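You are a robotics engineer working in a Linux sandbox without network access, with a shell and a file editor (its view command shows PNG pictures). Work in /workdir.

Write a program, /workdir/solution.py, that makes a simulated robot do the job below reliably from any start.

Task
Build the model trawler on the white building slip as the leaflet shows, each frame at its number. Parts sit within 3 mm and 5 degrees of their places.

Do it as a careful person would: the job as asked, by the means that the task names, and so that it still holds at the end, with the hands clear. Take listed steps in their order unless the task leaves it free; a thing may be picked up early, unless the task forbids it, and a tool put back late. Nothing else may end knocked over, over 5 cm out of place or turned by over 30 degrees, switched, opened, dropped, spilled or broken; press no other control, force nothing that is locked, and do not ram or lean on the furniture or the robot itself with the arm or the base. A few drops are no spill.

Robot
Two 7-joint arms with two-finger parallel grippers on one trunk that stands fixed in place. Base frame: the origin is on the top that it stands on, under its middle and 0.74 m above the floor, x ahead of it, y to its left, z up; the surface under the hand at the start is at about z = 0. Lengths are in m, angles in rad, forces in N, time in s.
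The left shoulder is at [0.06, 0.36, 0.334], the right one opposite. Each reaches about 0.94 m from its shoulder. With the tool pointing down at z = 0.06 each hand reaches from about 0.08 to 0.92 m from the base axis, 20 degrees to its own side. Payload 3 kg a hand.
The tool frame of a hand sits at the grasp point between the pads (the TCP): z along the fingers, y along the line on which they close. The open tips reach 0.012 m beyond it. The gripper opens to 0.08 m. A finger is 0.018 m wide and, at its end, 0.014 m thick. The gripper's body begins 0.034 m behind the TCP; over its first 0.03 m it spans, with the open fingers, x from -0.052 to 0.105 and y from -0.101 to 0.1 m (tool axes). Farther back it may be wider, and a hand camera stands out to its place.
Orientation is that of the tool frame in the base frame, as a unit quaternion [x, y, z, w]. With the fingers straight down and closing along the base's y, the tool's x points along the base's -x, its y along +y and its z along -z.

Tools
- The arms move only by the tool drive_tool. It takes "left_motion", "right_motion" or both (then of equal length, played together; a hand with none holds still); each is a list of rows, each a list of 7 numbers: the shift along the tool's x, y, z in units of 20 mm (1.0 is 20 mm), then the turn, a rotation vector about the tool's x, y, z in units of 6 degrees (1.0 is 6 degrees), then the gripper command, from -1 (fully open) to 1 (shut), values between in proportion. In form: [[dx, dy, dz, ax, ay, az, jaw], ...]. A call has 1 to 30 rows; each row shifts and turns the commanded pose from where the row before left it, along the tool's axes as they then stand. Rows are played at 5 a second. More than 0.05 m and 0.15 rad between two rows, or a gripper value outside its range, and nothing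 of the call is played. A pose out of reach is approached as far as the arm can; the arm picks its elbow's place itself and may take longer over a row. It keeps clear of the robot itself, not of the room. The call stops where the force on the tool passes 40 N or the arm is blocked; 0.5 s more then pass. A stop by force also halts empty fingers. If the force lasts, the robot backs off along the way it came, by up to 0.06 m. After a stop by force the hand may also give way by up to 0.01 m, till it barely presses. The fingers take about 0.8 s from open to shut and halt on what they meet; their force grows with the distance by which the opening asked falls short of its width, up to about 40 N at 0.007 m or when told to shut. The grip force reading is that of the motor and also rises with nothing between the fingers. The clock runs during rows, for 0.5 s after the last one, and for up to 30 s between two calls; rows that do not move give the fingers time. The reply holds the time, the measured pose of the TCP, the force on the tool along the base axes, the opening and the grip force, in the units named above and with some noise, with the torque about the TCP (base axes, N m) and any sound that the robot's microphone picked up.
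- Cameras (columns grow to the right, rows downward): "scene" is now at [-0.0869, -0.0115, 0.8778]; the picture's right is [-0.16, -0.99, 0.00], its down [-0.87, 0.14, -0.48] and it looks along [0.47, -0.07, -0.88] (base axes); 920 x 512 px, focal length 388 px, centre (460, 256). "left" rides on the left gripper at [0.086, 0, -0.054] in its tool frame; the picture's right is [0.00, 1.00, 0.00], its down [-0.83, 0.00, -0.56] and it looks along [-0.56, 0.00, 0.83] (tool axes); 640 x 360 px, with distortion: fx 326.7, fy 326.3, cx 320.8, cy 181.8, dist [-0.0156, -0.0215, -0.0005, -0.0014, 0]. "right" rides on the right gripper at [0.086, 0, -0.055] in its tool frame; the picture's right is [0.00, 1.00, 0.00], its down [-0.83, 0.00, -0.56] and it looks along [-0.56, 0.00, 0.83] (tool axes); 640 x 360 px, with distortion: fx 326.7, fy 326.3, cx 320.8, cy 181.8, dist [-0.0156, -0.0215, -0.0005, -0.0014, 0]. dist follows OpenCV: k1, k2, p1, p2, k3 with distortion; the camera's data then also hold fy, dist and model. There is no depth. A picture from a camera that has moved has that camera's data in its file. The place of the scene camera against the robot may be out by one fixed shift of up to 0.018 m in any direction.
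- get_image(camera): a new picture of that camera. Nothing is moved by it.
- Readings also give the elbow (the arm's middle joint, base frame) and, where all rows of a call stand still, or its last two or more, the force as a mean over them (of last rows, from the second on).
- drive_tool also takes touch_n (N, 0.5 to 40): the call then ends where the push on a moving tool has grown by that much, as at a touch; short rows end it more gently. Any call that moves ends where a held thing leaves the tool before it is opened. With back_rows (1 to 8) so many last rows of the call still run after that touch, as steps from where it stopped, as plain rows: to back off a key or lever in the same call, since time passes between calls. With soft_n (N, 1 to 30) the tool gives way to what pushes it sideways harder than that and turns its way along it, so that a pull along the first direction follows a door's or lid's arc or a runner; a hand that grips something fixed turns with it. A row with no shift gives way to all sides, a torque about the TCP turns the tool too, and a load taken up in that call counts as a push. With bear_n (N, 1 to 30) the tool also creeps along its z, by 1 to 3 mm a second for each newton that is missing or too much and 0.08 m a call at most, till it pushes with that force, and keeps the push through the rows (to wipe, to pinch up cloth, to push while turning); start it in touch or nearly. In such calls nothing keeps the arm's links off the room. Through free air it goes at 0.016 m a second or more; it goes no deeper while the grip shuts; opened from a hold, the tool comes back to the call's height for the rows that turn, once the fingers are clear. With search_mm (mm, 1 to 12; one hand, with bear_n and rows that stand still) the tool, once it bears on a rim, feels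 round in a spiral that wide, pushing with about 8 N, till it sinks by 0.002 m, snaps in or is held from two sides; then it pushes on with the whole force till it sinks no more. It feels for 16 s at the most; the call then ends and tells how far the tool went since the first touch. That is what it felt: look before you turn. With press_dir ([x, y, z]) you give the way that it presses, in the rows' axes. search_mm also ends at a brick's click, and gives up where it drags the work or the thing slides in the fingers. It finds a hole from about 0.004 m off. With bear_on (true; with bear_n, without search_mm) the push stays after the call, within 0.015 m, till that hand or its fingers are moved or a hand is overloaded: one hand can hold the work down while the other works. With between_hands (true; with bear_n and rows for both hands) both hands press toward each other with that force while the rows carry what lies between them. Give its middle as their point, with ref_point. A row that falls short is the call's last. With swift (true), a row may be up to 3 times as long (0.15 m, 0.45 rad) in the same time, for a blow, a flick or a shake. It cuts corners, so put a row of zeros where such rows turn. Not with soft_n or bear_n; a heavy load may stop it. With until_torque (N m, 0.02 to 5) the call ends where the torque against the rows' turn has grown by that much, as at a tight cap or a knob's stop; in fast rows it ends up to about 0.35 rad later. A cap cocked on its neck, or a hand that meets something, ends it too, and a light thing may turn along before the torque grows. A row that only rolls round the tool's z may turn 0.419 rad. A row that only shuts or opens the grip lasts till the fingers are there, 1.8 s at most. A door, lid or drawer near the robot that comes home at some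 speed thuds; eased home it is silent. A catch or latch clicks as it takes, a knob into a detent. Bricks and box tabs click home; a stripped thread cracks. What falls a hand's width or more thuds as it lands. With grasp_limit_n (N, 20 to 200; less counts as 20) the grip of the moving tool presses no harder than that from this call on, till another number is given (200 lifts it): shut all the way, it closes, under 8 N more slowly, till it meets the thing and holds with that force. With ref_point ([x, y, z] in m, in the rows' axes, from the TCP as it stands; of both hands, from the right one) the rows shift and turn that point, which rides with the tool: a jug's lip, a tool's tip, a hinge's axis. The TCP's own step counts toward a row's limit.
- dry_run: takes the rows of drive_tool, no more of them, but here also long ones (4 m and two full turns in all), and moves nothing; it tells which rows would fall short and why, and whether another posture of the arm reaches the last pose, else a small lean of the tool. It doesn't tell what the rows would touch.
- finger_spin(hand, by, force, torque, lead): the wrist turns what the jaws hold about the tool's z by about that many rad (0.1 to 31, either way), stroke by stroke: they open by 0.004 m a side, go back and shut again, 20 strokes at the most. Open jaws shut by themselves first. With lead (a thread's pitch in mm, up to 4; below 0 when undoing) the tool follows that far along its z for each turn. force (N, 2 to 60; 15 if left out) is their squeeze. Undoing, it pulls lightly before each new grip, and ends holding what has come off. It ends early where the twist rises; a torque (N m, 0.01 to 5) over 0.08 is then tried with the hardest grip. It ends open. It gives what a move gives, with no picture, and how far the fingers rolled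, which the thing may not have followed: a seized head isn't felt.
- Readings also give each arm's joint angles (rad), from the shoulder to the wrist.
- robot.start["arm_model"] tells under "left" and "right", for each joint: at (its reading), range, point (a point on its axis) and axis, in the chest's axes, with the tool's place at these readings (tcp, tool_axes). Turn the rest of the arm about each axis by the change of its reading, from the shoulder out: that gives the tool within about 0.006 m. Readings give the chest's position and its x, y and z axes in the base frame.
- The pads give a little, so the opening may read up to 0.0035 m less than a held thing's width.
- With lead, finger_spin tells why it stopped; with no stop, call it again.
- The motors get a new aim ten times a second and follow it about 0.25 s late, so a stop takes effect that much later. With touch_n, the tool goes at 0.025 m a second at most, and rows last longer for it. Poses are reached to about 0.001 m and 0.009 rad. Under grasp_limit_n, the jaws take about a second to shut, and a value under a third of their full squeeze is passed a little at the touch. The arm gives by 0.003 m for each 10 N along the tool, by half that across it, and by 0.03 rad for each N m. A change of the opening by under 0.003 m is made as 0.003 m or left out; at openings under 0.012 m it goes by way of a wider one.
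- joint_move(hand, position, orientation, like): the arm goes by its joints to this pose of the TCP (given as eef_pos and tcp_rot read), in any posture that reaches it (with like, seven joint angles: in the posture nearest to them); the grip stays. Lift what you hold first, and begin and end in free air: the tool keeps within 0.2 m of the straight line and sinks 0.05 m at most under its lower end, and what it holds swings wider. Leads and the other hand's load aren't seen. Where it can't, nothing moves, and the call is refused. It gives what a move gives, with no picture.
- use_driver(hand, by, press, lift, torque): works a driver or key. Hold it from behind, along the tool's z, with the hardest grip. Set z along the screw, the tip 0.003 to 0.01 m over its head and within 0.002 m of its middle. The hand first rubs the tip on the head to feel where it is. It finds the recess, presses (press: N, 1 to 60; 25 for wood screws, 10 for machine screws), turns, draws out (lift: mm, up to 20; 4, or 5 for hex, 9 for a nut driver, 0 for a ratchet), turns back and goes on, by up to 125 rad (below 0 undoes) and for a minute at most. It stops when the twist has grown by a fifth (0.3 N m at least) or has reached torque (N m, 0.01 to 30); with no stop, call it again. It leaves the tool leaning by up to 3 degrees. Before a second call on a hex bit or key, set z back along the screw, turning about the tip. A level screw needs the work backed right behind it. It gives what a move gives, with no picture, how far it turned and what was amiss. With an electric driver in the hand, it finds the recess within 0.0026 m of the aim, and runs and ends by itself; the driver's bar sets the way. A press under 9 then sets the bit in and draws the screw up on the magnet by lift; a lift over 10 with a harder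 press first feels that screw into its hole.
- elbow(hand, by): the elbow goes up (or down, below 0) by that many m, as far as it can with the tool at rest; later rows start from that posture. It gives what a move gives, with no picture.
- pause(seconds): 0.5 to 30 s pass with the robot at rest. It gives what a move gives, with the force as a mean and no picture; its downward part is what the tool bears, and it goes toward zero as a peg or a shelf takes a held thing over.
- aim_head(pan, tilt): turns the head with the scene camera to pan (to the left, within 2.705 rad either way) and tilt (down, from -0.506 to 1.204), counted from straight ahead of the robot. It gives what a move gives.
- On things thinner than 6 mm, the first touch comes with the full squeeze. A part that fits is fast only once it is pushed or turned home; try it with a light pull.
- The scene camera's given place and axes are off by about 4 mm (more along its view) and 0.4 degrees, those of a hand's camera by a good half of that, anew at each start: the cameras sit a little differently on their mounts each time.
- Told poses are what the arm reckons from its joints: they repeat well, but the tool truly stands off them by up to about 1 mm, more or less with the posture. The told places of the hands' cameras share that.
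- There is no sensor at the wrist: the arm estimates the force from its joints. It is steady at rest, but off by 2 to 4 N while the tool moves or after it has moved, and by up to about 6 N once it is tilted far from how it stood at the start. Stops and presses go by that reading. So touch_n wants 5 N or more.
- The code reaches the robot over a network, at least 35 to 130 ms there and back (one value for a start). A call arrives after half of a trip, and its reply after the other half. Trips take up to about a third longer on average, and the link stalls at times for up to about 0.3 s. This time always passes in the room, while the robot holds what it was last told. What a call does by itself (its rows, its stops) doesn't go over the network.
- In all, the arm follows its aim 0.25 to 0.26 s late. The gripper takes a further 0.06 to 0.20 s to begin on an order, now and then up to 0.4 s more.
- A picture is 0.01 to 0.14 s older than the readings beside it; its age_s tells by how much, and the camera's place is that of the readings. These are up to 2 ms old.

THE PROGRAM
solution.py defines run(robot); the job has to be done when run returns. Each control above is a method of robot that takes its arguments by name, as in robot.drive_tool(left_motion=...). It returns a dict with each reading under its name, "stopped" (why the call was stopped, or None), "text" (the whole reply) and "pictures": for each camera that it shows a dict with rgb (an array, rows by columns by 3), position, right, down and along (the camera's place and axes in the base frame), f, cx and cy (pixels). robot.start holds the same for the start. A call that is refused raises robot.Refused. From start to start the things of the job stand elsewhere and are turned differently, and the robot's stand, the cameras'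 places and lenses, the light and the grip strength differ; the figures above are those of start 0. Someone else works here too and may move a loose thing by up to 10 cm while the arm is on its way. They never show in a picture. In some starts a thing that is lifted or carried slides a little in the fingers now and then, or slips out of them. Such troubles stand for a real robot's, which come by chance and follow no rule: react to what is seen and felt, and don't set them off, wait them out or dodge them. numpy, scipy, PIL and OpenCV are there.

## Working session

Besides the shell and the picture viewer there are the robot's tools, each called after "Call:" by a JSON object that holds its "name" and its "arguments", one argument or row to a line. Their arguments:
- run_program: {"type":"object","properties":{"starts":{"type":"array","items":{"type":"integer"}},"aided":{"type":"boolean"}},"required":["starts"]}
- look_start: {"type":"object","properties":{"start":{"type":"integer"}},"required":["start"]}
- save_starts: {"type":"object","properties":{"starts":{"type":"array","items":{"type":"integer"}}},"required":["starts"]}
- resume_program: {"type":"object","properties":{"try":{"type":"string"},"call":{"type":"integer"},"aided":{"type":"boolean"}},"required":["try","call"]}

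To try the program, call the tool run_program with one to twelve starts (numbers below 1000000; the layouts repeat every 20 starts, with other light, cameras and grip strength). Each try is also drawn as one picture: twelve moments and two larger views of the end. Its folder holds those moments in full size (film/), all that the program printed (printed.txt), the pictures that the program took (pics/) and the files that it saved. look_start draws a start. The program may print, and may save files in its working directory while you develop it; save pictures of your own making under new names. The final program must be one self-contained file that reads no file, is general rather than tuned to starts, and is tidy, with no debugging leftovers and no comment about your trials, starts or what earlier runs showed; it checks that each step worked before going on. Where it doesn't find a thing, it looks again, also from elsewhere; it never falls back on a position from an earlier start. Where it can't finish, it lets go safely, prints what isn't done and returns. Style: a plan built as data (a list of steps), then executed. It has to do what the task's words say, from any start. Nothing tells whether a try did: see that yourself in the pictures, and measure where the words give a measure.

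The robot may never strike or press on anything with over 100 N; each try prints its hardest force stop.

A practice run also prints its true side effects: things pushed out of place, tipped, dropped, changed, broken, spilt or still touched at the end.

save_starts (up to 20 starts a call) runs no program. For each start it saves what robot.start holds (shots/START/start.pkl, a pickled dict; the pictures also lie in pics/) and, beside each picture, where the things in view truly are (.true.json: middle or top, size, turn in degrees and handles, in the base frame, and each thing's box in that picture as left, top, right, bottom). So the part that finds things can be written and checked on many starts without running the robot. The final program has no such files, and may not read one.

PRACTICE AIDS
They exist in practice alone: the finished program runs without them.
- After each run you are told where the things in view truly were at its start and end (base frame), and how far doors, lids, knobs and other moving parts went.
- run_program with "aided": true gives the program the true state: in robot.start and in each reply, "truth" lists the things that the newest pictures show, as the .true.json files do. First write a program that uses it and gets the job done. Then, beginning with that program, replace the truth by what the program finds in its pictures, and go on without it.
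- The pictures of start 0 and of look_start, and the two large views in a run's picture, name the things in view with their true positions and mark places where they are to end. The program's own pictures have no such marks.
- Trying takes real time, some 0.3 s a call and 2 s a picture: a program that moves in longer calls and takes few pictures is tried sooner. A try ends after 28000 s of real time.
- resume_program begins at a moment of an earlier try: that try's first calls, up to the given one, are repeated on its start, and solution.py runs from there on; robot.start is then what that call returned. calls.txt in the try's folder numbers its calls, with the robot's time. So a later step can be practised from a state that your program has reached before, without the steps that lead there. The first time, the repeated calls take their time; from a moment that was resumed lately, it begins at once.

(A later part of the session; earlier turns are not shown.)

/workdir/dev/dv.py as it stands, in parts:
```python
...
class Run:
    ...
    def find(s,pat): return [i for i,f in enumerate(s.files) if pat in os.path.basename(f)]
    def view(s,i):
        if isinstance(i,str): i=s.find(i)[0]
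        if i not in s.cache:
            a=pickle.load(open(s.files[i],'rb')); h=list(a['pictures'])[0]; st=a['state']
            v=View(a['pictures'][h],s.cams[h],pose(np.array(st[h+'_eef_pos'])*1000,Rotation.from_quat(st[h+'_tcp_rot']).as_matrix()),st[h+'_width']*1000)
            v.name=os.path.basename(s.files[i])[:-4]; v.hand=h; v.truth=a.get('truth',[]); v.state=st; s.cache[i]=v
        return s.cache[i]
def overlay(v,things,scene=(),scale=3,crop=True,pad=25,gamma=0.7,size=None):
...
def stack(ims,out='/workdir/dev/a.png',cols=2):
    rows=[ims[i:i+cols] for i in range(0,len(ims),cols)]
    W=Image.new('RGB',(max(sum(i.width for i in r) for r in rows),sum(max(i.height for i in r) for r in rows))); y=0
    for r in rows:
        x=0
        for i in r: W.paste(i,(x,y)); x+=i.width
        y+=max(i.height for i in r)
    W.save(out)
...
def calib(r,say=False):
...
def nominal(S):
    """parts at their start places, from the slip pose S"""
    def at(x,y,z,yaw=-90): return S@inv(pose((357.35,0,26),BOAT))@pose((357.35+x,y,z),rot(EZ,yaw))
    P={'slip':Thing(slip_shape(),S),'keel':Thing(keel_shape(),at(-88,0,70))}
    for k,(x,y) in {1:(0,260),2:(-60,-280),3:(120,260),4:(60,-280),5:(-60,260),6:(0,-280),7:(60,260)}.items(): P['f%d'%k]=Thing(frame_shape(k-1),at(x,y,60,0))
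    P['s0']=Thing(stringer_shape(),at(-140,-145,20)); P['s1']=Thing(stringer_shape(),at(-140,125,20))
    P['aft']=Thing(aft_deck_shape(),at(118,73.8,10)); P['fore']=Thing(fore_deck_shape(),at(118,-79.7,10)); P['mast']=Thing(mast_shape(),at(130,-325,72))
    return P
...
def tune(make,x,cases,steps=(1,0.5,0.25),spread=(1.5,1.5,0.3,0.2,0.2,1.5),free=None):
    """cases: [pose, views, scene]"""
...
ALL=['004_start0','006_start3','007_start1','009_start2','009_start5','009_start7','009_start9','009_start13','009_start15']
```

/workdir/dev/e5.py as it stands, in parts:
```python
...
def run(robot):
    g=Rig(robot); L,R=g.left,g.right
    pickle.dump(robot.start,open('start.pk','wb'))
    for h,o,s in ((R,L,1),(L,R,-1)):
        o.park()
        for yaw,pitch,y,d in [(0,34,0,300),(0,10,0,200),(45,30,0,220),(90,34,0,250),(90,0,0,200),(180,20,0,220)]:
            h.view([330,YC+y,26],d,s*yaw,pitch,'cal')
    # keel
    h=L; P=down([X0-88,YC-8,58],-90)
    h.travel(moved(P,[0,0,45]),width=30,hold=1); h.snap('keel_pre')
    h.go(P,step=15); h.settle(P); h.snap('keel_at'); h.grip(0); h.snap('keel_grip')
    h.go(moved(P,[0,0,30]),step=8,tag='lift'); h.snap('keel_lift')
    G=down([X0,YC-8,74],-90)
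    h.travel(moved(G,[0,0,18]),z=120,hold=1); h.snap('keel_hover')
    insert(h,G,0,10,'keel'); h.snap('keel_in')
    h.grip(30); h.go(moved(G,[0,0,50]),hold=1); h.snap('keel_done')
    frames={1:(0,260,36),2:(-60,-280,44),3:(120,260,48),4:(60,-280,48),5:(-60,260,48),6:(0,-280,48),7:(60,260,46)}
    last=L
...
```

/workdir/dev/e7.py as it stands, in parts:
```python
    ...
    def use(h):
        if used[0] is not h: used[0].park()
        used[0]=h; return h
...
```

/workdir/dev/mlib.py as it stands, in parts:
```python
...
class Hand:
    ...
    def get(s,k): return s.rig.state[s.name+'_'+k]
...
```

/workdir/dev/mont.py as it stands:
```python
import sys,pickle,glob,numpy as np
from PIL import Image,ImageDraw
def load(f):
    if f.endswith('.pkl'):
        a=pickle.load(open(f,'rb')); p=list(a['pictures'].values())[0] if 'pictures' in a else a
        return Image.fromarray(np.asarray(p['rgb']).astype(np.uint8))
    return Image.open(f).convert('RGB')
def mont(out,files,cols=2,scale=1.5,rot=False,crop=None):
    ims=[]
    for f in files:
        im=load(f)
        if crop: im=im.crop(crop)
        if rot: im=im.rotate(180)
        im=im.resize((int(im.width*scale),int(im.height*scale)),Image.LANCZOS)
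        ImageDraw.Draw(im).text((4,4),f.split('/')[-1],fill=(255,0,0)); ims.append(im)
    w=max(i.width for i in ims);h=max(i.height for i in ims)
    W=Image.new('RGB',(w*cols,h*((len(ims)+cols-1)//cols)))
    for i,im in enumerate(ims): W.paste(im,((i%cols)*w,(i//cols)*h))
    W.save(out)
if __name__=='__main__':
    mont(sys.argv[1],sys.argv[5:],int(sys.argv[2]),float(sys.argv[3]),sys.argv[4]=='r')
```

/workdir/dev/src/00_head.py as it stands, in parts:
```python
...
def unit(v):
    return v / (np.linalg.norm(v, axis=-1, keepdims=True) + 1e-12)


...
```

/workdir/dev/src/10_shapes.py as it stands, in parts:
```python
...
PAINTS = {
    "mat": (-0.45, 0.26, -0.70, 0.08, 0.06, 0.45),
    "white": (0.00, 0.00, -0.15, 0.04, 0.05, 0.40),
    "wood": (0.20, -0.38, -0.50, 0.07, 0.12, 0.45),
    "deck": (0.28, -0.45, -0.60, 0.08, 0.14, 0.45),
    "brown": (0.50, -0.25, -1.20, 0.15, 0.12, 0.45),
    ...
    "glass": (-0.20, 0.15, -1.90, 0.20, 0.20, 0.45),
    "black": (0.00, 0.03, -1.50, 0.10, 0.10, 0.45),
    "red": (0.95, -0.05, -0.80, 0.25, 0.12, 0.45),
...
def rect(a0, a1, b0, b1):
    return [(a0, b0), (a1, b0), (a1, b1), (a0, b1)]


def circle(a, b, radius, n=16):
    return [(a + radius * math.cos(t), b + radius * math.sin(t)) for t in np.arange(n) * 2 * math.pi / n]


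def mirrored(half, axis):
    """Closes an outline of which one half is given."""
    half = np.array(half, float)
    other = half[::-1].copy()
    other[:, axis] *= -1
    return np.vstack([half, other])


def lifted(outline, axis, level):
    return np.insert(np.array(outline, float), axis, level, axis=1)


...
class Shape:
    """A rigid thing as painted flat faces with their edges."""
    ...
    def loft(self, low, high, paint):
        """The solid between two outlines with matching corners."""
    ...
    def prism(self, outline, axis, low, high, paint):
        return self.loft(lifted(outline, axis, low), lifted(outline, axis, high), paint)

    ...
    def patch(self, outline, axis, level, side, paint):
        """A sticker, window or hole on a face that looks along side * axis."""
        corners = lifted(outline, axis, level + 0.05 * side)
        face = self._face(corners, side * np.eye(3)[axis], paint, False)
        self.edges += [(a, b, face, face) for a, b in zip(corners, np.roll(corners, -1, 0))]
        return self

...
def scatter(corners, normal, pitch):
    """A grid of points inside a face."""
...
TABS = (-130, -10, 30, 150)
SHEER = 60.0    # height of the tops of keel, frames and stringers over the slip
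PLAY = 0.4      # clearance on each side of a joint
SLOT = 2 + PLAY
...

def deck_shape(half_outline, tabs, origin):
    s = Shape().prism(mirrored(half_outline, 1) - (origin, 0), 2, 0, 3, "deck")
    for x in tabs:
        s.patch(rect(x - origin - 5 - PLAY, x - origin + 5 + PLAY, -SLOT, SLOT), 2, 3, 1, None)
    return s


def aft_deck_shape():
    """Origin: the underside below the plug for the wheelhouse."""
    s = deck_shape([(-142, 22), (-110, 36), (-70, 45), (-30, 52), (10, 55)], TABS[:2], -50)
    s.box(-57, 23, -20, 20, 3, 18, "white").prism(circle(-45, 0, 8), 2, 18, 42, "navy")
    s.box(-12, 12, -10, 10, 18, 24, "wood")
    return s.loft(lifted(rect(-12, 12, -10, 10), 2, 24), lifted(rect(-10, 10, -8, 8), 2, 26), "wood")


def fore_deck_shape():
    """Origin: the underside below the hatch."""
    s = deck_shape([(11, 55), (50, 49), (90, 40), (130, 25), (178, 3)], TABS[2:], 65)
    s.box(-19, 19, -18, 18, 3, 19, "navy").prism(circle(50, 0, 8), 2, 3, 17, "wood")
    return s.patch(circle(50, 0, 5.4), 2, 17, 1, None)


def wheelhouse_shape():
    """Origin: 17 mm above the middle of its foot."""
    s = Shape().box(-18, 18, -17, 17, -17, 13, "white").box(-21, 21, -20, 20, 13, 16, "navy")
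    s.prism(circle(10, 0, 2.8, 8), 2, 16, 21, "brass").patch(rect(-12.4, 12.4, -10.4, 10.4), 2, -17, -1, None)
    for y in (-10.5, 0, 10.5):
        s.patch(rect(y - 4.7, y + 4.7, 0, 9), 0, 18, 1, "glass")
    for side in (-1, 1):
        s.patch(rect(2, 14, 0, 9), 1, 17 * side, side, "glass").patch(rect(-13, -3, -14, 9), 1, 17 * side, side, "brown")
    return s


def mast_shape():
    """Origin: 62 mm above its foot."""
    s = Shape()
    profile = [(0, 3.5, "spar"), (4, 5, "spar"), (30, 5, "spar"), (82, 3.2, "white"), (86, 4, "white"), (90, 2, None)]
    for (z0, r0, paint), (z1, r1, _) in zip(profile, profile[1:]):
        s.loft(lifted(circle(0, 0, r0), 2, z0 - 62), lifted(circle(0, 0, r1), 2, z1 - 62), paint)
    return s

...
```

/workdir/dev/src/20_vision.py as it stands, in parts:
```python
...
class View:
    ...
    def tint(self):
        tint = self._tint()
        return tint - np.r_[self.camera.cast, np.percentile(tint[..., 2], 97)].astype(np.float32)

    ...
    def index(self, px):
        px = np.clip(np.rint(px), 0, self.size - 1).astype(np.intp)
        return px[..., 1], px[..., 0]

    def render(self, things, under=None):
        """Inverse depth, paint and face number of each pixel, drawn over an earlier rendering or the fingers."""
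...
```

View /workdir/dev/a.png

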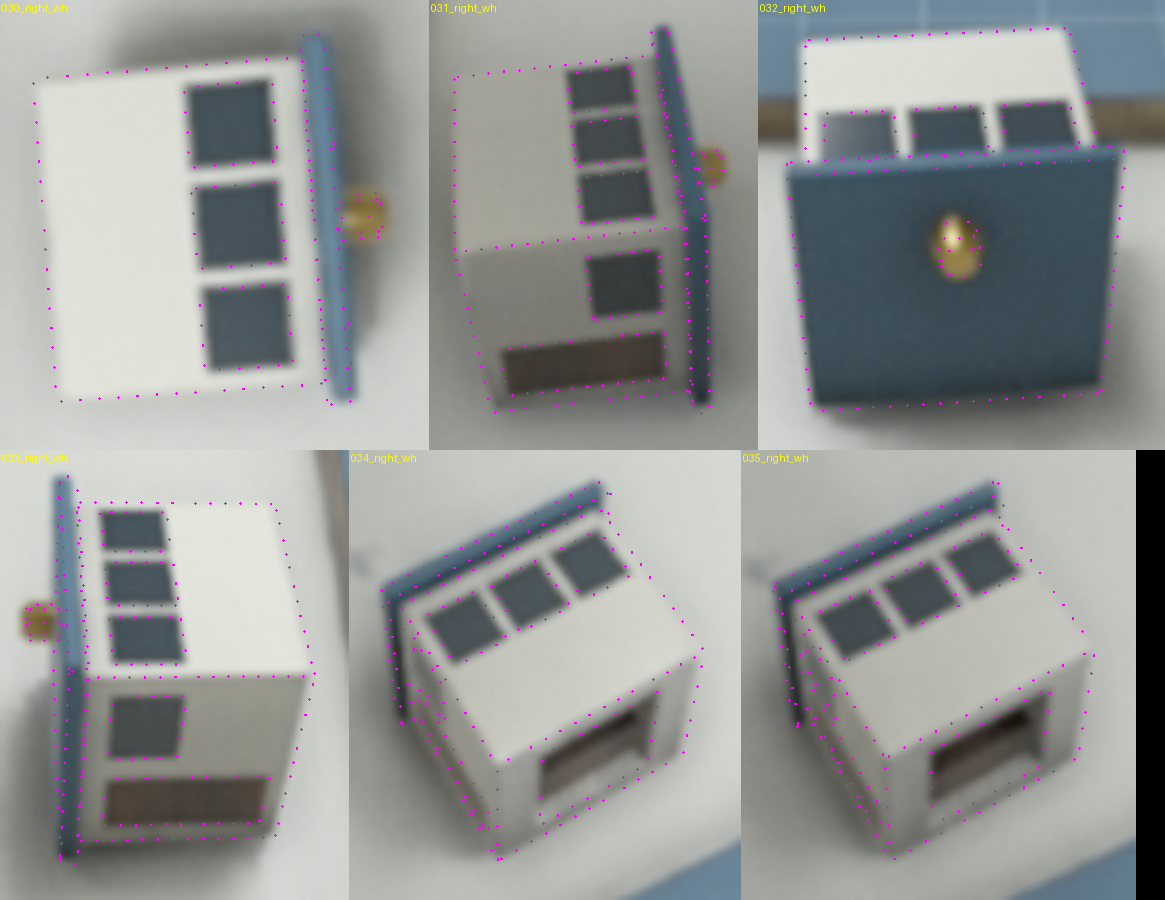

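```bash
cd /workdir/dev; python3 - <<'EOF'
s=open('src/10_shapes.py').read()
a=s.index('def deck_shape'); 
s=s[:a]+'''def deck_shape(half_outline, tabs, origin):
    s = Shape().prism(mirrored(half_outline, 1) - (origin, 0), 2, 0, 4, "deck")
    for x in tabs:
        s.patch(rect(x - origin - 5 - PLAY, x - origin + 5 + PLAY, -SLOT, SLOT), 2, 4, 1, None)
    return s


def aft_deck_shape():
    """Origin: the underside below the plug for the wheelhouse."""
    s = deck_shape([(-143, 22), (-110, 37), (-70, 45.5), (-30, 52), (9.2, 53.7)], TABS[:2], PLUG)
    s.box(-57.4, 22.8, -20, 20, 4, 18, "white").prism(circle(-41.4, 0, 8), 2, 18, 42.5, "navy")
    s.box(-11.8, 11.8, -10, 10, 18, 23.5, "wood")
    return s.loft(lifted(rect(-11.8, 11.8, -10, 10), 2, 23.5), lifted(rect(-10.3, 10.3, -8.5, 8.5), 2, 25), "wood")


def fore_deck_shape():
    """Origin: the underside below the hatch."""
    s = deck_shape([(11, 54.8), (50, 50), (90, 41), (130, 26), (178, 3)], TABS[2:], HATCH)
    s.box(-19, 19, -18, 18, 4, 18.5, "navy").prism(circle(SOCKET - HATCH, 0, 8), 2, 4, 17, "wood")
    return s.patch(circle(SOCKET - HATCH, 0, 5.4), 2, 17, 1, None)


def wheelhouse_shape():
    """Origin: 17 mm above the middle of its foot."""
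    s = Shape().box(-18, 18, -18, 18, -17, 13, "white").box(-21, 21, -20, 20, 13, 15.7, "navy")
    s.prism(circle(10, 0, 2.6, 8), 2, 15.7, 20.7, "brass").patch(rect(-12.5, 12.5, -10.5, 10.5), 2, -17, -1, None)
    for y in (-11.2, 0, 11.2):
        s.patch(rect(y - 4.5, y + 4.5, -0.3, 9.5), 0, 18, 1, "glass")
    for side in (-1, 1):
        s.patch(rect(1.2, 14, -0.3, 9.5), 1, 18 * side, side, "glass")
        s.patch(rect(-14, -3, -14, 9.5), 1, 18 * side, side, "door")
    return s


def mast_shape():
    """Origin: 62 mm above its foot."""
    s = Shape()
    profile = [(0, 3.5, "spar"), (3, 5, "spar"), (30, 5, "spar"), (82.5, 3, "white"), (86, 4, "white"), (89.5, 2, None)]
    for (z0, r0, paint), (z1, r1, _) in zip(profile, profile[1:]):
        s.loft(lifted(circle(0, 0, r0), 2, z0 - 62), lifted(circle(0, 0, r1), 2, z1 - 62), paint)
    return s


def finger_shape():
    """What the camera sees of the finger on the tool's +y side, its pad at y = 0."""
    s = Shape().box(-9.5, 9.5, 0, 9, -7, 9.5, "black").box(-9.5, 9.5, 9, 14.5, -7, 9.5, None)
    s.loft(lifted(rect(-10, 10, 1, 16), 2, -5), lifted(rect(-11, 11, 1, 27), 2, -22), None)
    return s.box(-11, 11, 1, 28, -36, -22, None)


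def blocks(*boxes):
    s = Shape()
    for box in boxes:
        s.box(*box, "wood")
    return s


FINGER = finger_shape()
KEEL_STAND = blocks(*[(x - 10, x + 10, y - 2.5, y + 2.5, -60, -50) for x in (-85, 85) for y in (-5, 5)])
FRAME_STAND = blocks((-12, -SLOT, -2, 2, -50, -10), (SLOT, 12, -2, 2, -50, -10), (-SLOT, SLOT, -2, 2, -50, -24))
STRINGER_STAND = blocks(*[(x - 6, x + 6, y - 2.5, y + 2.5, -10, 1) for x in (-79, 79) for y in (-5.7, 5.7)])
MAST_STAND = blocks((-9, 9, -9, 9, -62, -48))


@dataclass(eq=False)
class Thing:
    shape: Shape
    pose: np.ndarray = None
'''
s=s.replace("SHEER = 60.0 ","PLUG, HATCH, SOCKET = -50.8, 65.0, 116.0\nSHEER = 60.0 ").replace('    "black":','    "door": (0.20, -0.20, -1.30, 0.10, 0.10, 0.45),\n    "black":')
open('src/10_shapes.py','w').write(s)
EOF
cat >> dv.py <<'EOF'
def stands(P):
    return {'st_'+k:Thing({'k':KEEL_STAND,'f':FRAME_STAND,'s':STRINGER_STAND,'m':MAST_STAND}[k[0]],t.pose) for k,t in P.items() if k not in('slip','aft','fore','wh')}
EOF
cat > u8.py <<'EOF'
from dv import *
import inspect
D=lambda f:{k:p.default for k,p in inspect.signature(f).parameters.items()}
r=calib(Run('009_start5')); P=nominal(r.slip['right']); S=stands(P)
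for n in ('009_start5','009_start15','009_start9','009_start13'):
    q=calib(Run(n)); print(n,q.yc,[(t['name'],t['centre'],t['tilt'],t['foot_top_z']) for t in q.view('_end').truth if t['name'][:4] in('traw','aft ','fore','plyw','brow')])
ims=[]
for pat,k in (('keel_done','keel'),('f1_pre','f3'),('f6_pre','f4'),('s0_hover','s0'),('s0_pre','s0'),('mast_pre','mast')):
    ims.append(overlay(r.view(pat),[S['st_'+k]]+([P[k]] if 'pre' in pat and k[0]!='f' else []),size=(600,450),pad=20))
stack(ims,cols=3)
EOF
python3 u8.py
```

```text
009_start5 100 [('plywood keel', [0.355, 0.083, 0.059], 4, [0.026, 0.093]), ('brown stringer', [0.217, 0.225, 0.02], 0, [0.015, 0.025]), ('brown stringer', [0.374, 0.109, 0.083], 5, [0.078, 0.088]), ('aft deck', [0.344, 0.169, 0.113], 14, [0.079, 0.146]), ('fore deck', [0.328, 0.005, 0.097], 14, [0.072, 0.121]), ('trawler wheelhouse', [0.34, 0.151, 0.128], 14, [0.105, 0.151]), ('trawler mast', [0.399, 0.022, 0.032], 102, [0.017, 0.047]), ('trawler kit board', [0.357, 0.09, 0.025], 0, [0.0, 0.05])]
009_start15 -50 [('plywood keel', [0.359, -0.067, 0.059], 4, [0.026, 0.093]), ('brown stringer', [0.217, 0.075, 0.02], 0, [0.015, 0.025]), ('brown stringer', [0.382, -0.039, 0.079], 4, [0.073, 0.085]), ('aft deck', [0.355, 0.017, 0.114], 4, [0.089, 0.138]), ('fore deck', [0.475, -0.159, 0.02], 0, [0.01, 0.029]), ('trawler wheelhouse', [0.339, -0.421, 0.029], 0, [0.01, 0.048]), ('trawler mast', [0.348, -0.164, 0.069], 21, [0.025, 0.113]), ('trawler kit board', [0.357, -0.06, 0.025], 0, [0.0, 0.05])]
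009_start9 100 [('plywood keel', [0.355, 0.083, 0.059], 4, [0.026, 0.093]), ('brown stringer', [0.217, 0.225, 0.02], 0, [0.015, 0.025]), ('brown stringer', [0.374, 0.112, 0.082], 5, [0.077, 0.088]), ('aft deck', [0.258, 0.181, 0.056], 43, [-0.007, 0.12]), ('fore deck', [0.286, -0.024, 0.049], 55, [-0.028, 0.127]), ('trawler wheelhouse', [0.1, 0.076, 0.019], 82, [-0.004, 0.043]), ('trawler mast', [0.277, -0.072, 0.034], 62, [0.007, 0.061]), ('trawler kit board', [0.357, 0.09, 0.025], 0, [0.0, 0.05])]
009_start13 -100 [('plywood keel', [0.359, -0.118, 0.059], 4, [0.026, 0.093]), ('brown stringer', [0.217, 0.025, 0.02], 0, [0.015, 0.025]), ('brown stringer', [0.382, -0.09, 0.079], 4, [0.073, 0.085]), ('aft deck', [0.356, -0.031, 0.114], 4, [0.089, 0.139]), ('fore deck', [0.474, -0.106, 0.02], 0, [0.01, 0.029]), ('trawler wheelhouse', [0.477, -0.506, 0.025], 16, [-0.001, 0.051]), ('trawler mast', [0.351, -0.222, 0.07], 14, [0.025, 0.116]), ('trawler kit board', [0.357, -0.11, 0.025], 0, [0.0, 0.05])]
```

View /workdir/dev/a.png

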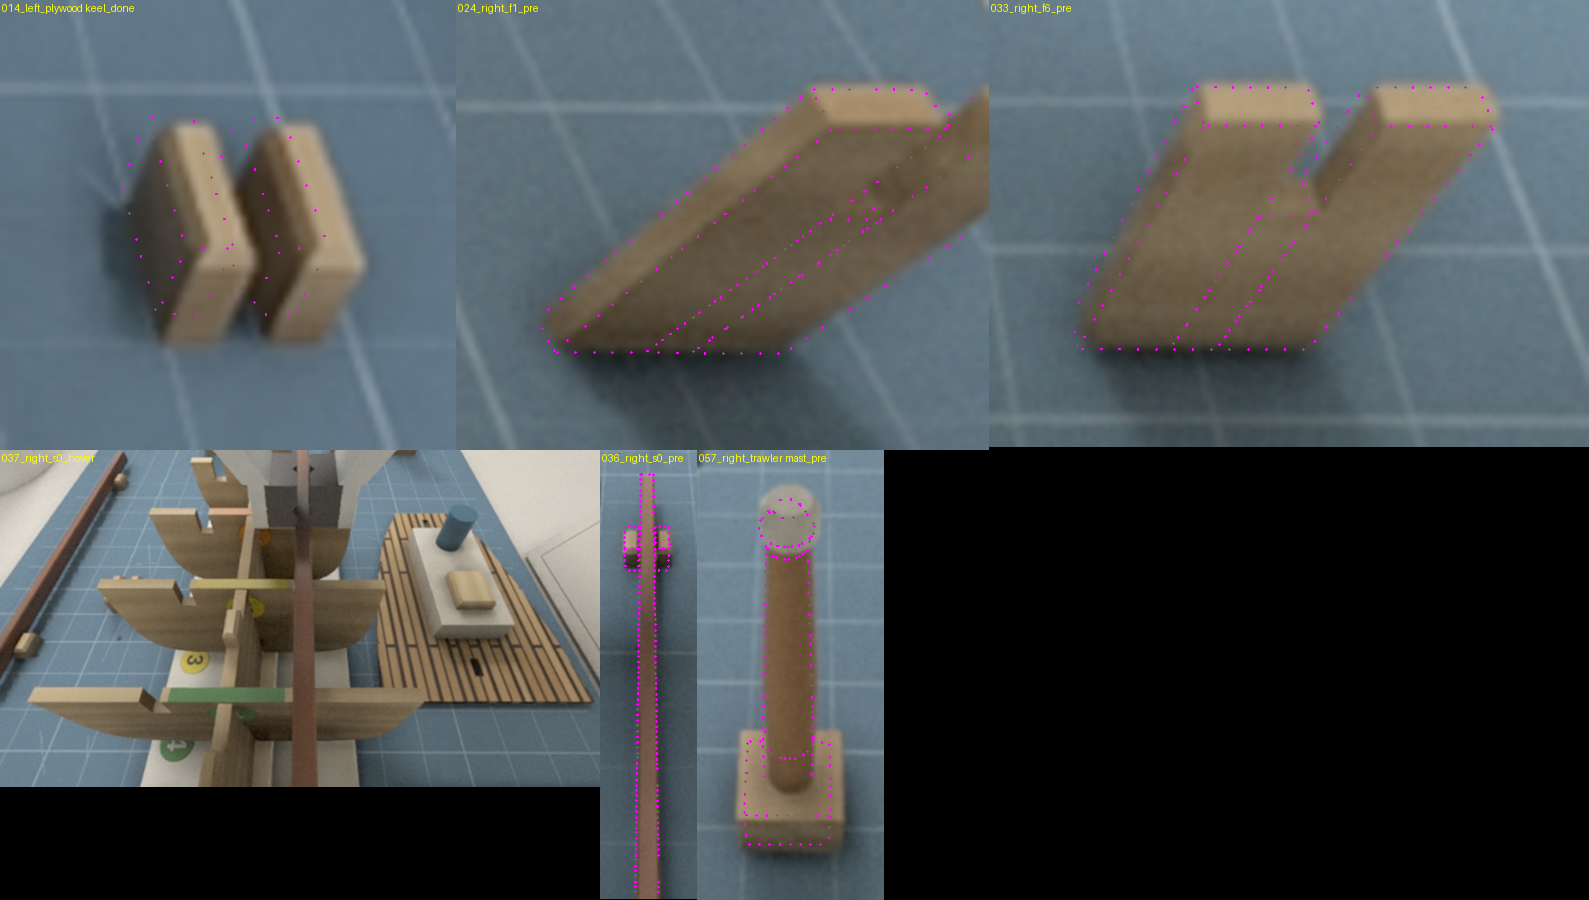

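```bash
cd /workdir/dev; cat > u9.py <<'EOF'
from dv import *
import inspect
D=lambda f:{k:p.default for k,p in inspect.signature(f).parameters.items()}
def ks(x=85,l=10,y0=2.4,y1=8,h=-46): return blocks(*[(c-l,c+l,*y,-60,h) for c in (-x,x) for y in ((y0,y1),(-y1,-y0))])
def ms(w=11,h=-48,r0=5,z1=30,r1=5,r2=3,zb=86,rb=4):
    s=blocks((-w,w,-w,w,-62,h)); profile = [(3, r0, "spar"), (z1, r1, "spar"), (zb-3.2, r2, "white"), (zb-1.2, rb, "white"), (zb+1.2, rb, "white"),(zb+3.6, rb*.55, None)]
    for (z0, r0, paint), (z1, r1, _) in zip(profile, profile[1:]): s.loft(lifted(circle(0, 0, r0), 2, z0 - 62), lifted(circle(0, 0, r1), 2, z1 - 62), paint)
    return s
R=[calib(Run(n)) for n in ('009_start5','009_start15','009_start13')]
tune(ks,D(ks),[[nominal(r.slip[v.hand])['keel'].pose,[v],[]] for r in R for v in [r.view(p) for p in ('keel_done','s0_pre','keel_hover')]],(2,1,0.5),None)
r3=calib(Run('006_start3'))
tune(ms,D(ms),[[nominal(r.slip[v.hand])['mast'].pose,[v],[]] for r,v in [(r,r.view('mast_pre')) for r in R]+[(r3,r3.view(29))]],(1,0.5,0.25),(1,1,0.1,1,1,1))
EOF
python3 u9.py; python3 mont.py a.png 3 1 r ../runs/009_start13/00[0167]*.pkl ../runs/009_start9/00[0167]*.pkl ../runs/003_start0/00[2]*.pkl
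```

```text
0.461 {'x': 79, 'l': 10, 'y0': 2.4, 'y1': 8, 'h': -46}
0.496 {'x': 80, 'l': 10, 'y0': 2.4, 'y1': 8, 'h': -47}
0.555 {'x': 80, 'l': 10, 'y0': 2.4, 'y1': 8.5, 'h': -46.5}
0.608 {'w': 11, 'h': -48, 'r0': 5, 'z1': 31, 'r1': 5, 'r2': 4, 'zb': 88, 'rb': 4}
0.634 {'w': 11, 'h': -48, 'r0': 5, 'z1': 31, 'r1': 5, 'r2': 4, 'zb': 88, 'rb': 4.5}
0.662 {'w': 11, 'h': -48, 'r0': 4.75, 'z1': 31, 'r1': 5, 'r2': 4, 'zb': 88, 'rb': 4.5}
```

View /workdir/dev/a.png

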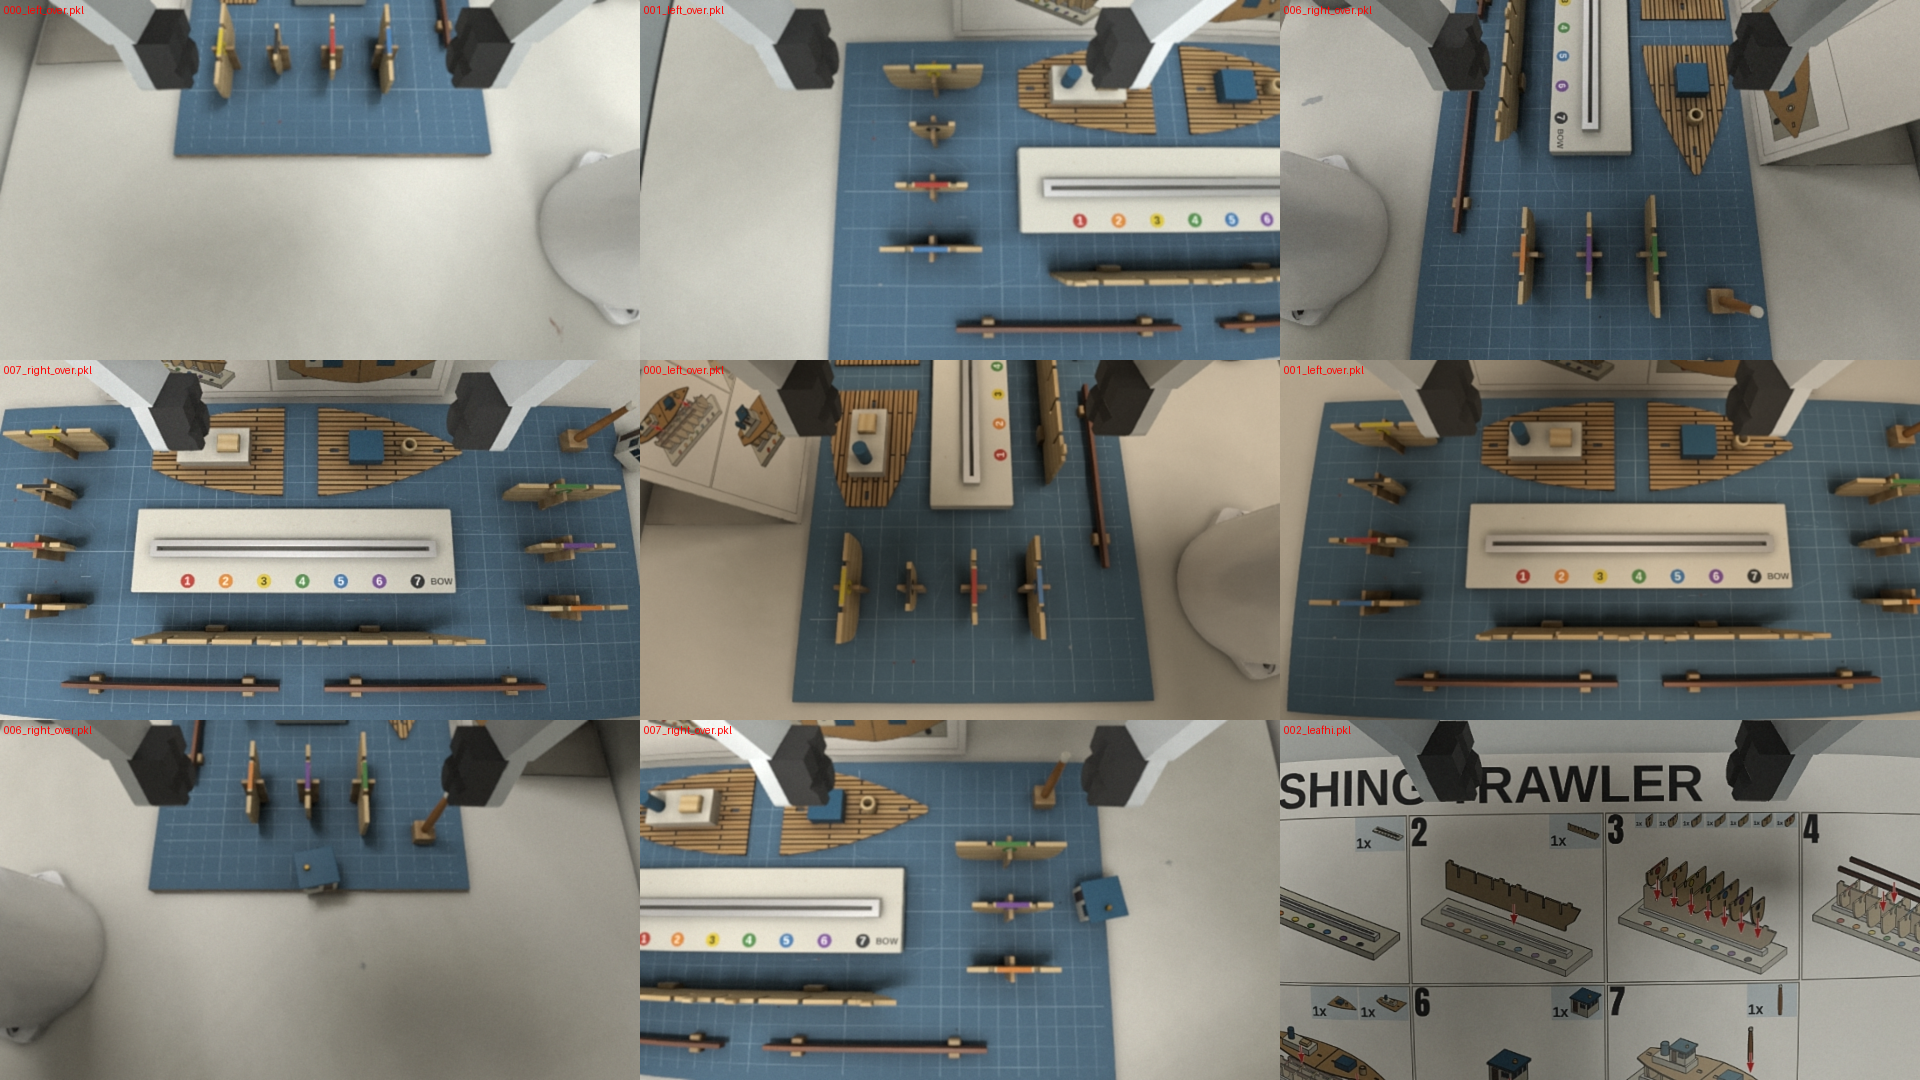

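```bash
cd /workdir/dev; python3 - <<'EOF'
s=open('src/10_shapes.py').read()
s=s.replace('''    profile = [(0, 3.5, "spar"), (3, 5, "spar"), (30, 5, "spar"), (82.5, 3, "white"), (86, 4, "white"), (89.5, 2, None)]
''','''    profile = [(0, 3.5, "spar"), (3, 4.9, "spar"), (31, 5, "spar"), (84.8, 3.8, "white"), (86.8, 4.4, "white"),
               (89.2, 4.4, "white"), (91.6, 2.4, None)]
''')
s=s.replace("(x - 10, x + 10, y - 2.5, y + 2.5, -60, -50) for x in (-85, 85) for y in (-5, 5)","(x - 10, x + 10, y - 3, y + 3, -60, -46) for x in (-80, 80) for y in (-5.5, 5.5)").replace("(-9, 9, -9, 9, -62, -48)","(-11, 11, -11, 11, -62, -48)")
open('src/10_shapes.py','w').write(s)
EOF
cat > u10.py <<'EOF'
from dv import *
import collections
acc=collections.defaultdict(list); names=list(PAINTS)
for rn in ALL:
    r=calib(Run(rn))
    for i in r.find('_over')+r.find('_cal')[:14]+r.find('_wh.')+r.find('keel_pre'):
        v=r.view(i); P=nominal(r.slip[v.hand]); S=stands(P)
        T=list(P.values())+list(S.values())+[Thing(Shape().box(-370,330,-180,180,-26,-16,'mat'),P['slip'].pose)]
        if '_wh' in v.name: T.append(Thing(wheelhouse_shape(),pickle.load(open('wh3.pk','rb'))))
        n,p,f=v.render(T); p=p.astype(np.uint8); k=np.ones((3,3),np.uint8); ok=(cv2.erode(p,k)==cv2.dilate(p,k))
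        for j,nm in enumerate(names):
            m=ok&(p==j)&(n<1/110); t=v.tint[m]
            if len(t): acc[nm].append((rn,t[RNG.permutation(len(t))[:300]]))
        r.cache.clear()
pickle.dump(dict(acc),open('tints.pk','wb'))
for nm in names:
    t=np.vstack([a for _,a in acc[nm]]); q=np.percentile(t,[16,50,84],axis=0)
    print(nm,len(t),q[1],(q[2]-q[0])/2)
import matplotlib; matplotlib.use('Agg'); import matplotlib.pyplot as plt
fig,ax=plt.subplots(1,2,figsize=(19,10)); col=dict(mat='c',white='grey',wood='tan',deck='peru',brown='maroon',spar='chocolate',navy='navy',brass='olive',glass='slategrey',door='pink')
for nm in names:
    t=np.vstack([a for _,a in acc[nm]]); t=t[RNG.permutation(len(t))[:700]]
    ax[0].scatter(t[:,0],t[:,1],s=3,c=col.get(nm,nm),label=nm); ax[1].scatter(t[:,0]-t[:,1],t[:,2],s=3,c=col.get(nm,nm))
ax[0].legend(); ax[0].grid(); plt.tight_layout(); plt.savefig('a.png',dpi=90)
EOF
python3 u10.py
```

```text
mat 37500 [-0.27  0.21 -0.86] [0.02 0.02 0.26]
white 37270 [ 0.   -0.01 -0.22] [0.01 0.02 0.24]
wood 37500 [ 0.13 -0.25 -0.93] [0.02 0.05 0.42]
deck 35553 [ 0.2  -0.29 -0.89] [0.03 0.05 0.33]
brown 29187 [ 0.26 -0.09 -1.31] [0.09 0.09 0.63]
spar 4366 [ 0.33 -0.43 -1.21] [0.05 0.1  0.17]
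navy 29275 [-0.42  0.25 -1.14] [0.1  0.04 0.29]
brass 240 [ 0.17 -0.51 -1.01] [0.05 0.2  0.17]
glass 1800 [-0.12  0.1  -1.32] [0.07 0.06 0.19]
door 637 [ 0.13 -0.09 -1.62] [0.04 0.02 0.12]
black 21959 [-0.02  0.03 -1.14] [0.02 0.03 0.46]
red 23056 [ 0.71 -0.05 -0.76] [0.28 0.04 0.31]
orange 27007 [ 0.37 -0.48 -0.51] [0.13 0.27 0.27]
yellow 28848 [ 0.09 -0.86 -0.56] [0.01 0.18 0.28]
green 29729 [-0.38 -0.39 -0.72] [0.17 0.19 0.33]
blue 28336 [-0.35  0.31 -0.56] [0.19 0.11 0.3 ]
purple 25607 [ 0.26  0.47 -0.55] [0.13 0.22 0.3 ]Traceback (most recent call last):
  File "/workdir/dev/u10.py", line 19, in <module>
    import matplotlib; matplotlib.use('Agg'); import matplotlib.pyplot as plt
    ^^^^^^^^^^^^^^^^^
ModuleNotFoundError: No module named 'matplotlib'
```

View /workdir/dev/a.png

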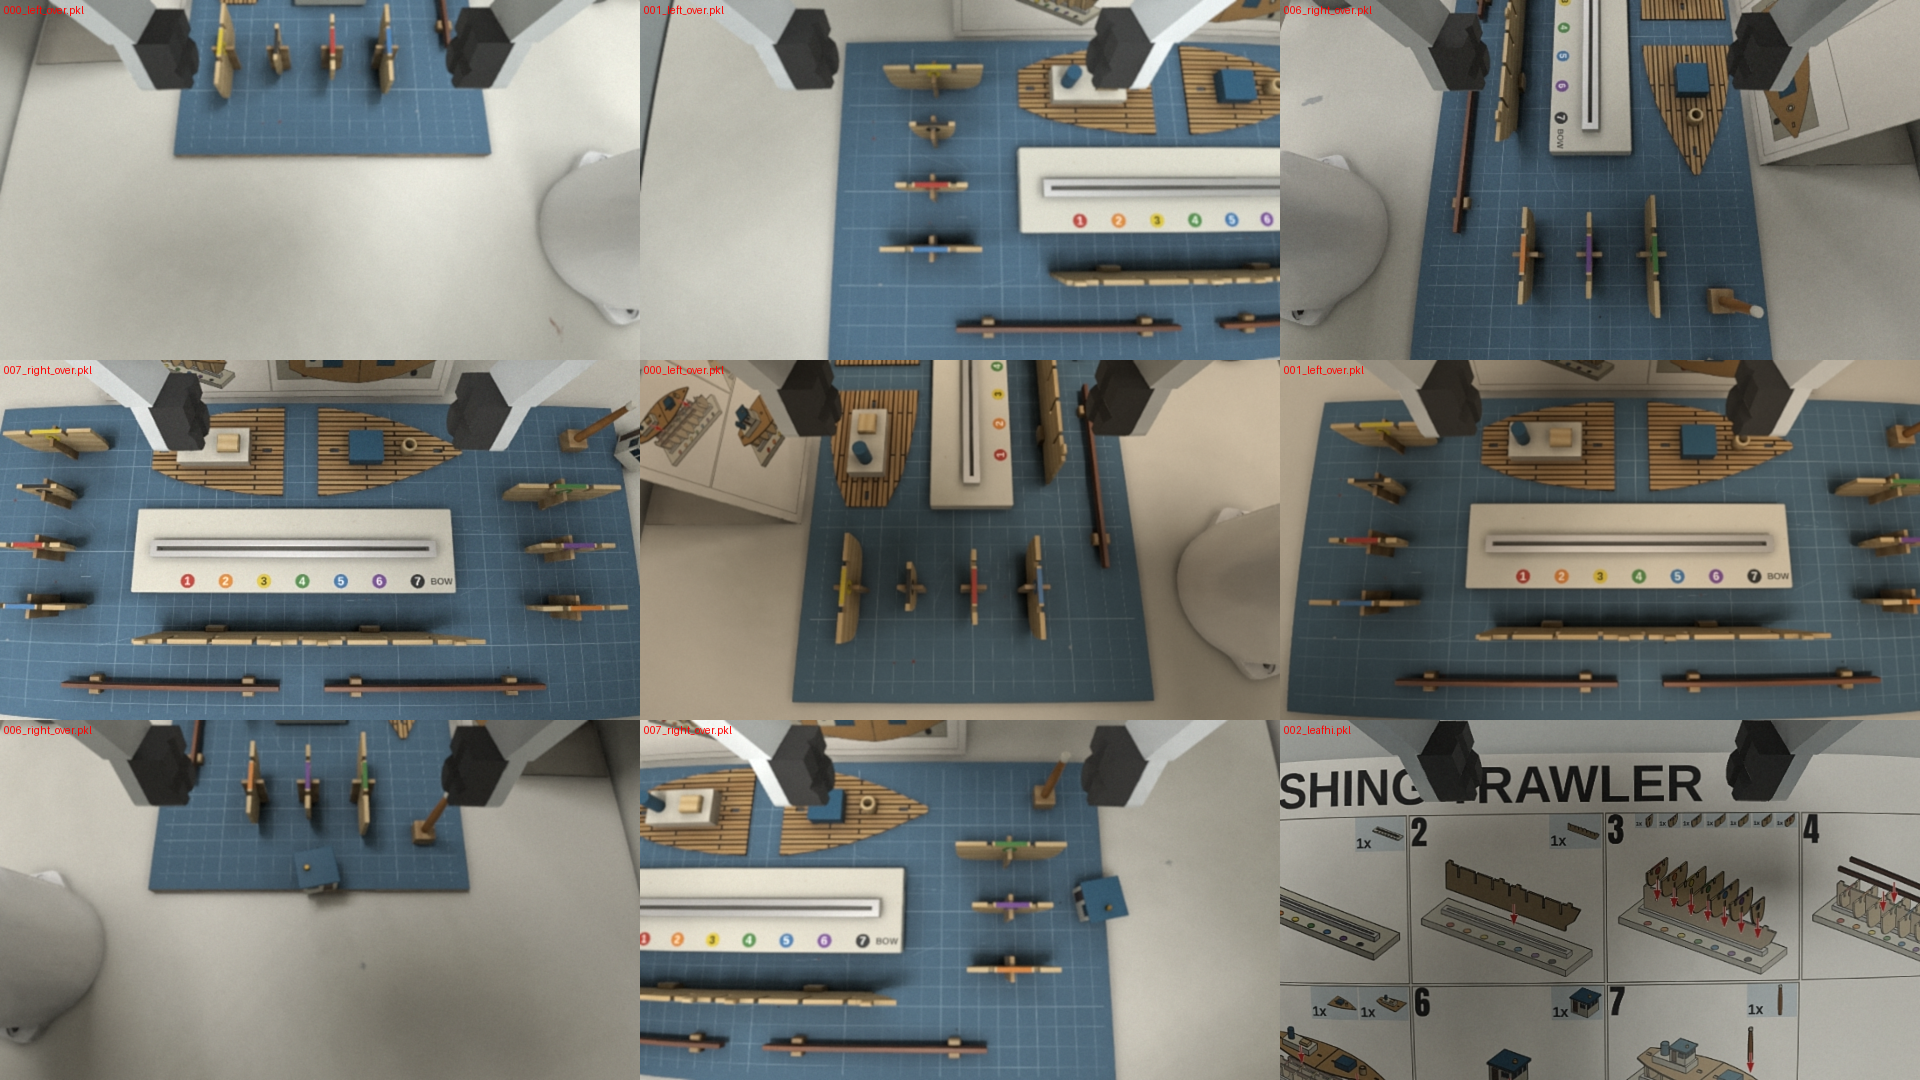

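```bash
cd /workdir/dev; cat > u11.py <<'EOF'
from dv import *
acc=pickle.load(open('tints.pk','rb')); I=Image.new('RGB',(1000,1000),'white'); d=ImageDraw.Draw(I)
col=dict(mat='cyan',white='grey',wood='tan',deck='magenta',brown='maroon',spar='chocolate',navy='navy',brass='olive',glass='slategrey',door='pink',yellow='gold')
X=lambda a,b:(400+a*500,350-b*500)
for g in np.arange(-1.2,1.3,.2): d.line([X(g,-2),X(g,2)],fill=(230,)*3); d.line([X(-2,g),X(2,g)],fill=(230,)*3)
for nm in PAINTS:
    T=np.vstack([a for _,a in acc[nm]]); t=T[RNG.permutation(len(T))[:700]]
    for a,b,_ in t: x,y=X(a,b); d.ellipse([x-1,y-1,x+1,y+1],fill=col.get(nm,nm))
    m=np.median(T,0); u=unit(m[:2]); al=T[:,:2]@u; ac=T[:,:2]@[-u[1],u[0]]
    print(nm,m,'along',np.percentile(al,[5,25,50,75,95]),'across',np.percentile(ac,[5,25,50,75,95]),'L',np.percentile(T[:,2],[5,25,50,75,95]))
I.save('a.png')
for nm in('mat','navy','wood','deck'):
    print(nm,[np.round(np.median(np.vstack([a for r,a in acc[nm] if r==rn]),0)[:2].astype(float),2).tolist() for rn in ALL])
EOF
python3 u11.py
```

```text
mat [-0.27  0.21 -0.86] along [0.28 0.32 0.34 0.36 0.37] across [-0.02 -0.01 -0.    0.01  0.03] L [-1.62 -1.06 -0.86 -0.71 -0.6 ]
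white [ 0.   -0.01 -0.22] along [-0.04  0.    0.01  0.03  0.05] across [-0.02 -0.   -0.    0.    0.01] L [-0.8  -0.41 -0.22 -0.08  0.02]
wood [ 0.13 -0.25 -0.93] along [0.15 0.24 0.28 0.31 0.36] across [-0.02 -0.01  0.    0.01  0.04] L [-1.66 -1.14 -0.93 -0.61 -0.22]
deck [ 0.2  -0.29 -0.89] along [0.23 0.32 0.36 0.39 0.46] across [-0.03 -0.01 -0.    0.01  0.03] L [-1.57 -1.14 -0.89 -0.69 -0.5 ]
brown [ 0.26 -0.09 -1.31] along [0.01 0.2  0.28 0.34 0.44] across [-0.11 -0.03  0.    0.04  0.1 ] L [-2.2  -1.88 -1.31 -0.81 -0.64]
spar [ 0.33 -0.43 -1.21] along [0.22 0.45 0.54 0.6  0.65] across [-0.04 -0.01  0.    0.02  0.06] L [-1.45 -1.31 -1.21 -1.09 -0.82]
navy [-0.42  0.25 -1.14] along [0.15 0.4  0.49 0.54 0.58] across [-0.04 -0.01 -0.    0.01  0.03] L [-1.74 -1.38 -1.14 -0.98 -0.82]
brass [ 0.17 -0.51 -1.01] along [0.07 0.38 0.54 0.65 0.75] across [-0.04 -0.02 -0.01  0.01  0.02] L [-1.31 -1.1  -1.01 -0.89 -0.43]
glass [-0.12  0.1  -1.32] along [0.03 0.1  0.16 0.22 0.29] across [-0.02 -0.    0.01  0.01  0.02] L [-1.47 -1.38 -1.32 -1.18 -0.78]
door [ 0.13 -0.09 -1.62] along [0.07 0.14 0.16 0.19 0.24] across [-0.04 -0.02 -0.    0.01  0.02] L [-1.72 -1.67 -1.62 -1.55 -1.11]
black [-0.02  0.03 -1.14] along [-0.03  0.02  0.04  0.06  0.08] across [-0.02 -0.01  0.    0.01  0.03] L [-1.57 -1.33 -1.14 -0.73 -0.16]
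red [ 0.71 -0.05 -0.76] along [0.2  0.48 0.71 0.87 1.  ] across [-0.05 -0.02  0.    0.02  0.03] L [-1.1  -0.9  -0.76 -0.52 -0.1 ]
orange [ 0.37 -0.48 -0.51] along [0.18 0.39 0.61 0.79 1.01] across [-0.16 -0.06 -0.    0.03  0.06] L [-0.94 -0.68 -0.51 -0.34 -0.06]
yellow [ 0.09 -0.86 -0.56] along [0.57 0.75 0.86 0.99 1.18] across [-0.02 -0.01  0.    0.01  0.02] L [-1.24 -0.79 -0.56 -0.43 -0.29]
green [-0.38 -0.39 -0.72] along [0.11 0.32 0.54 0.65 0.79] across [-0.03 -0.02 -0.01  0.    0.04] L [-1.23 -0.89 -0.72 -0.49 -0.11]
blue [-0.35  0.31 -0.56] along [0.15 0.29 0.47 0.6  0.72] across [-0.03 -0.02  0.    0.04  0.09] L [-1.05 -0.72 -0.56 -0.36 -0.06]
purple [ 0.26  0.47 -0.55] along [0.16 0.3  0.54 0.69 0.79] across [-0.03 -0.01  0.    0.01  0.02] L [-0.95 -0.7  -0.55 -0.33 -0.01]
mat [[-0.27, 0.21], [-0.27, 0.21], [-0.27, 0.21], [-0.27, 0.2], [-0.27, 0.21], [-0.28, 0.21], [-0.27, 0.2], [-0.27, 0.2], [-0.27, 0.21]]
navy [[-0.43, 0.25], [-0.36, 0.23], [-0.43, 0.25], [-0.4, 0.24], [-0.43, 0.25], [-0.44, 0.26], [-0.4, 0.23], [-0.43, 0.25], [-0.43, 0.25]]
wood [[0.13, -0.24], [0.13, -0.24], [0.13, -0.25], [0.13, -0.25], [0.13, -0.25], [0.13, -0.24], [0.14, -0.26], [0.13, -0.24], [0.13, -0.24]]
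deck [[0.2, -0.29], [0.2, -0.29], [0.2, -0.29], [0.21, -0.3], [0.2, -0.29], [0.2, -0.28], [0.21, -0.31], [0.2, -0.3], [0.2, -0.29]]
```

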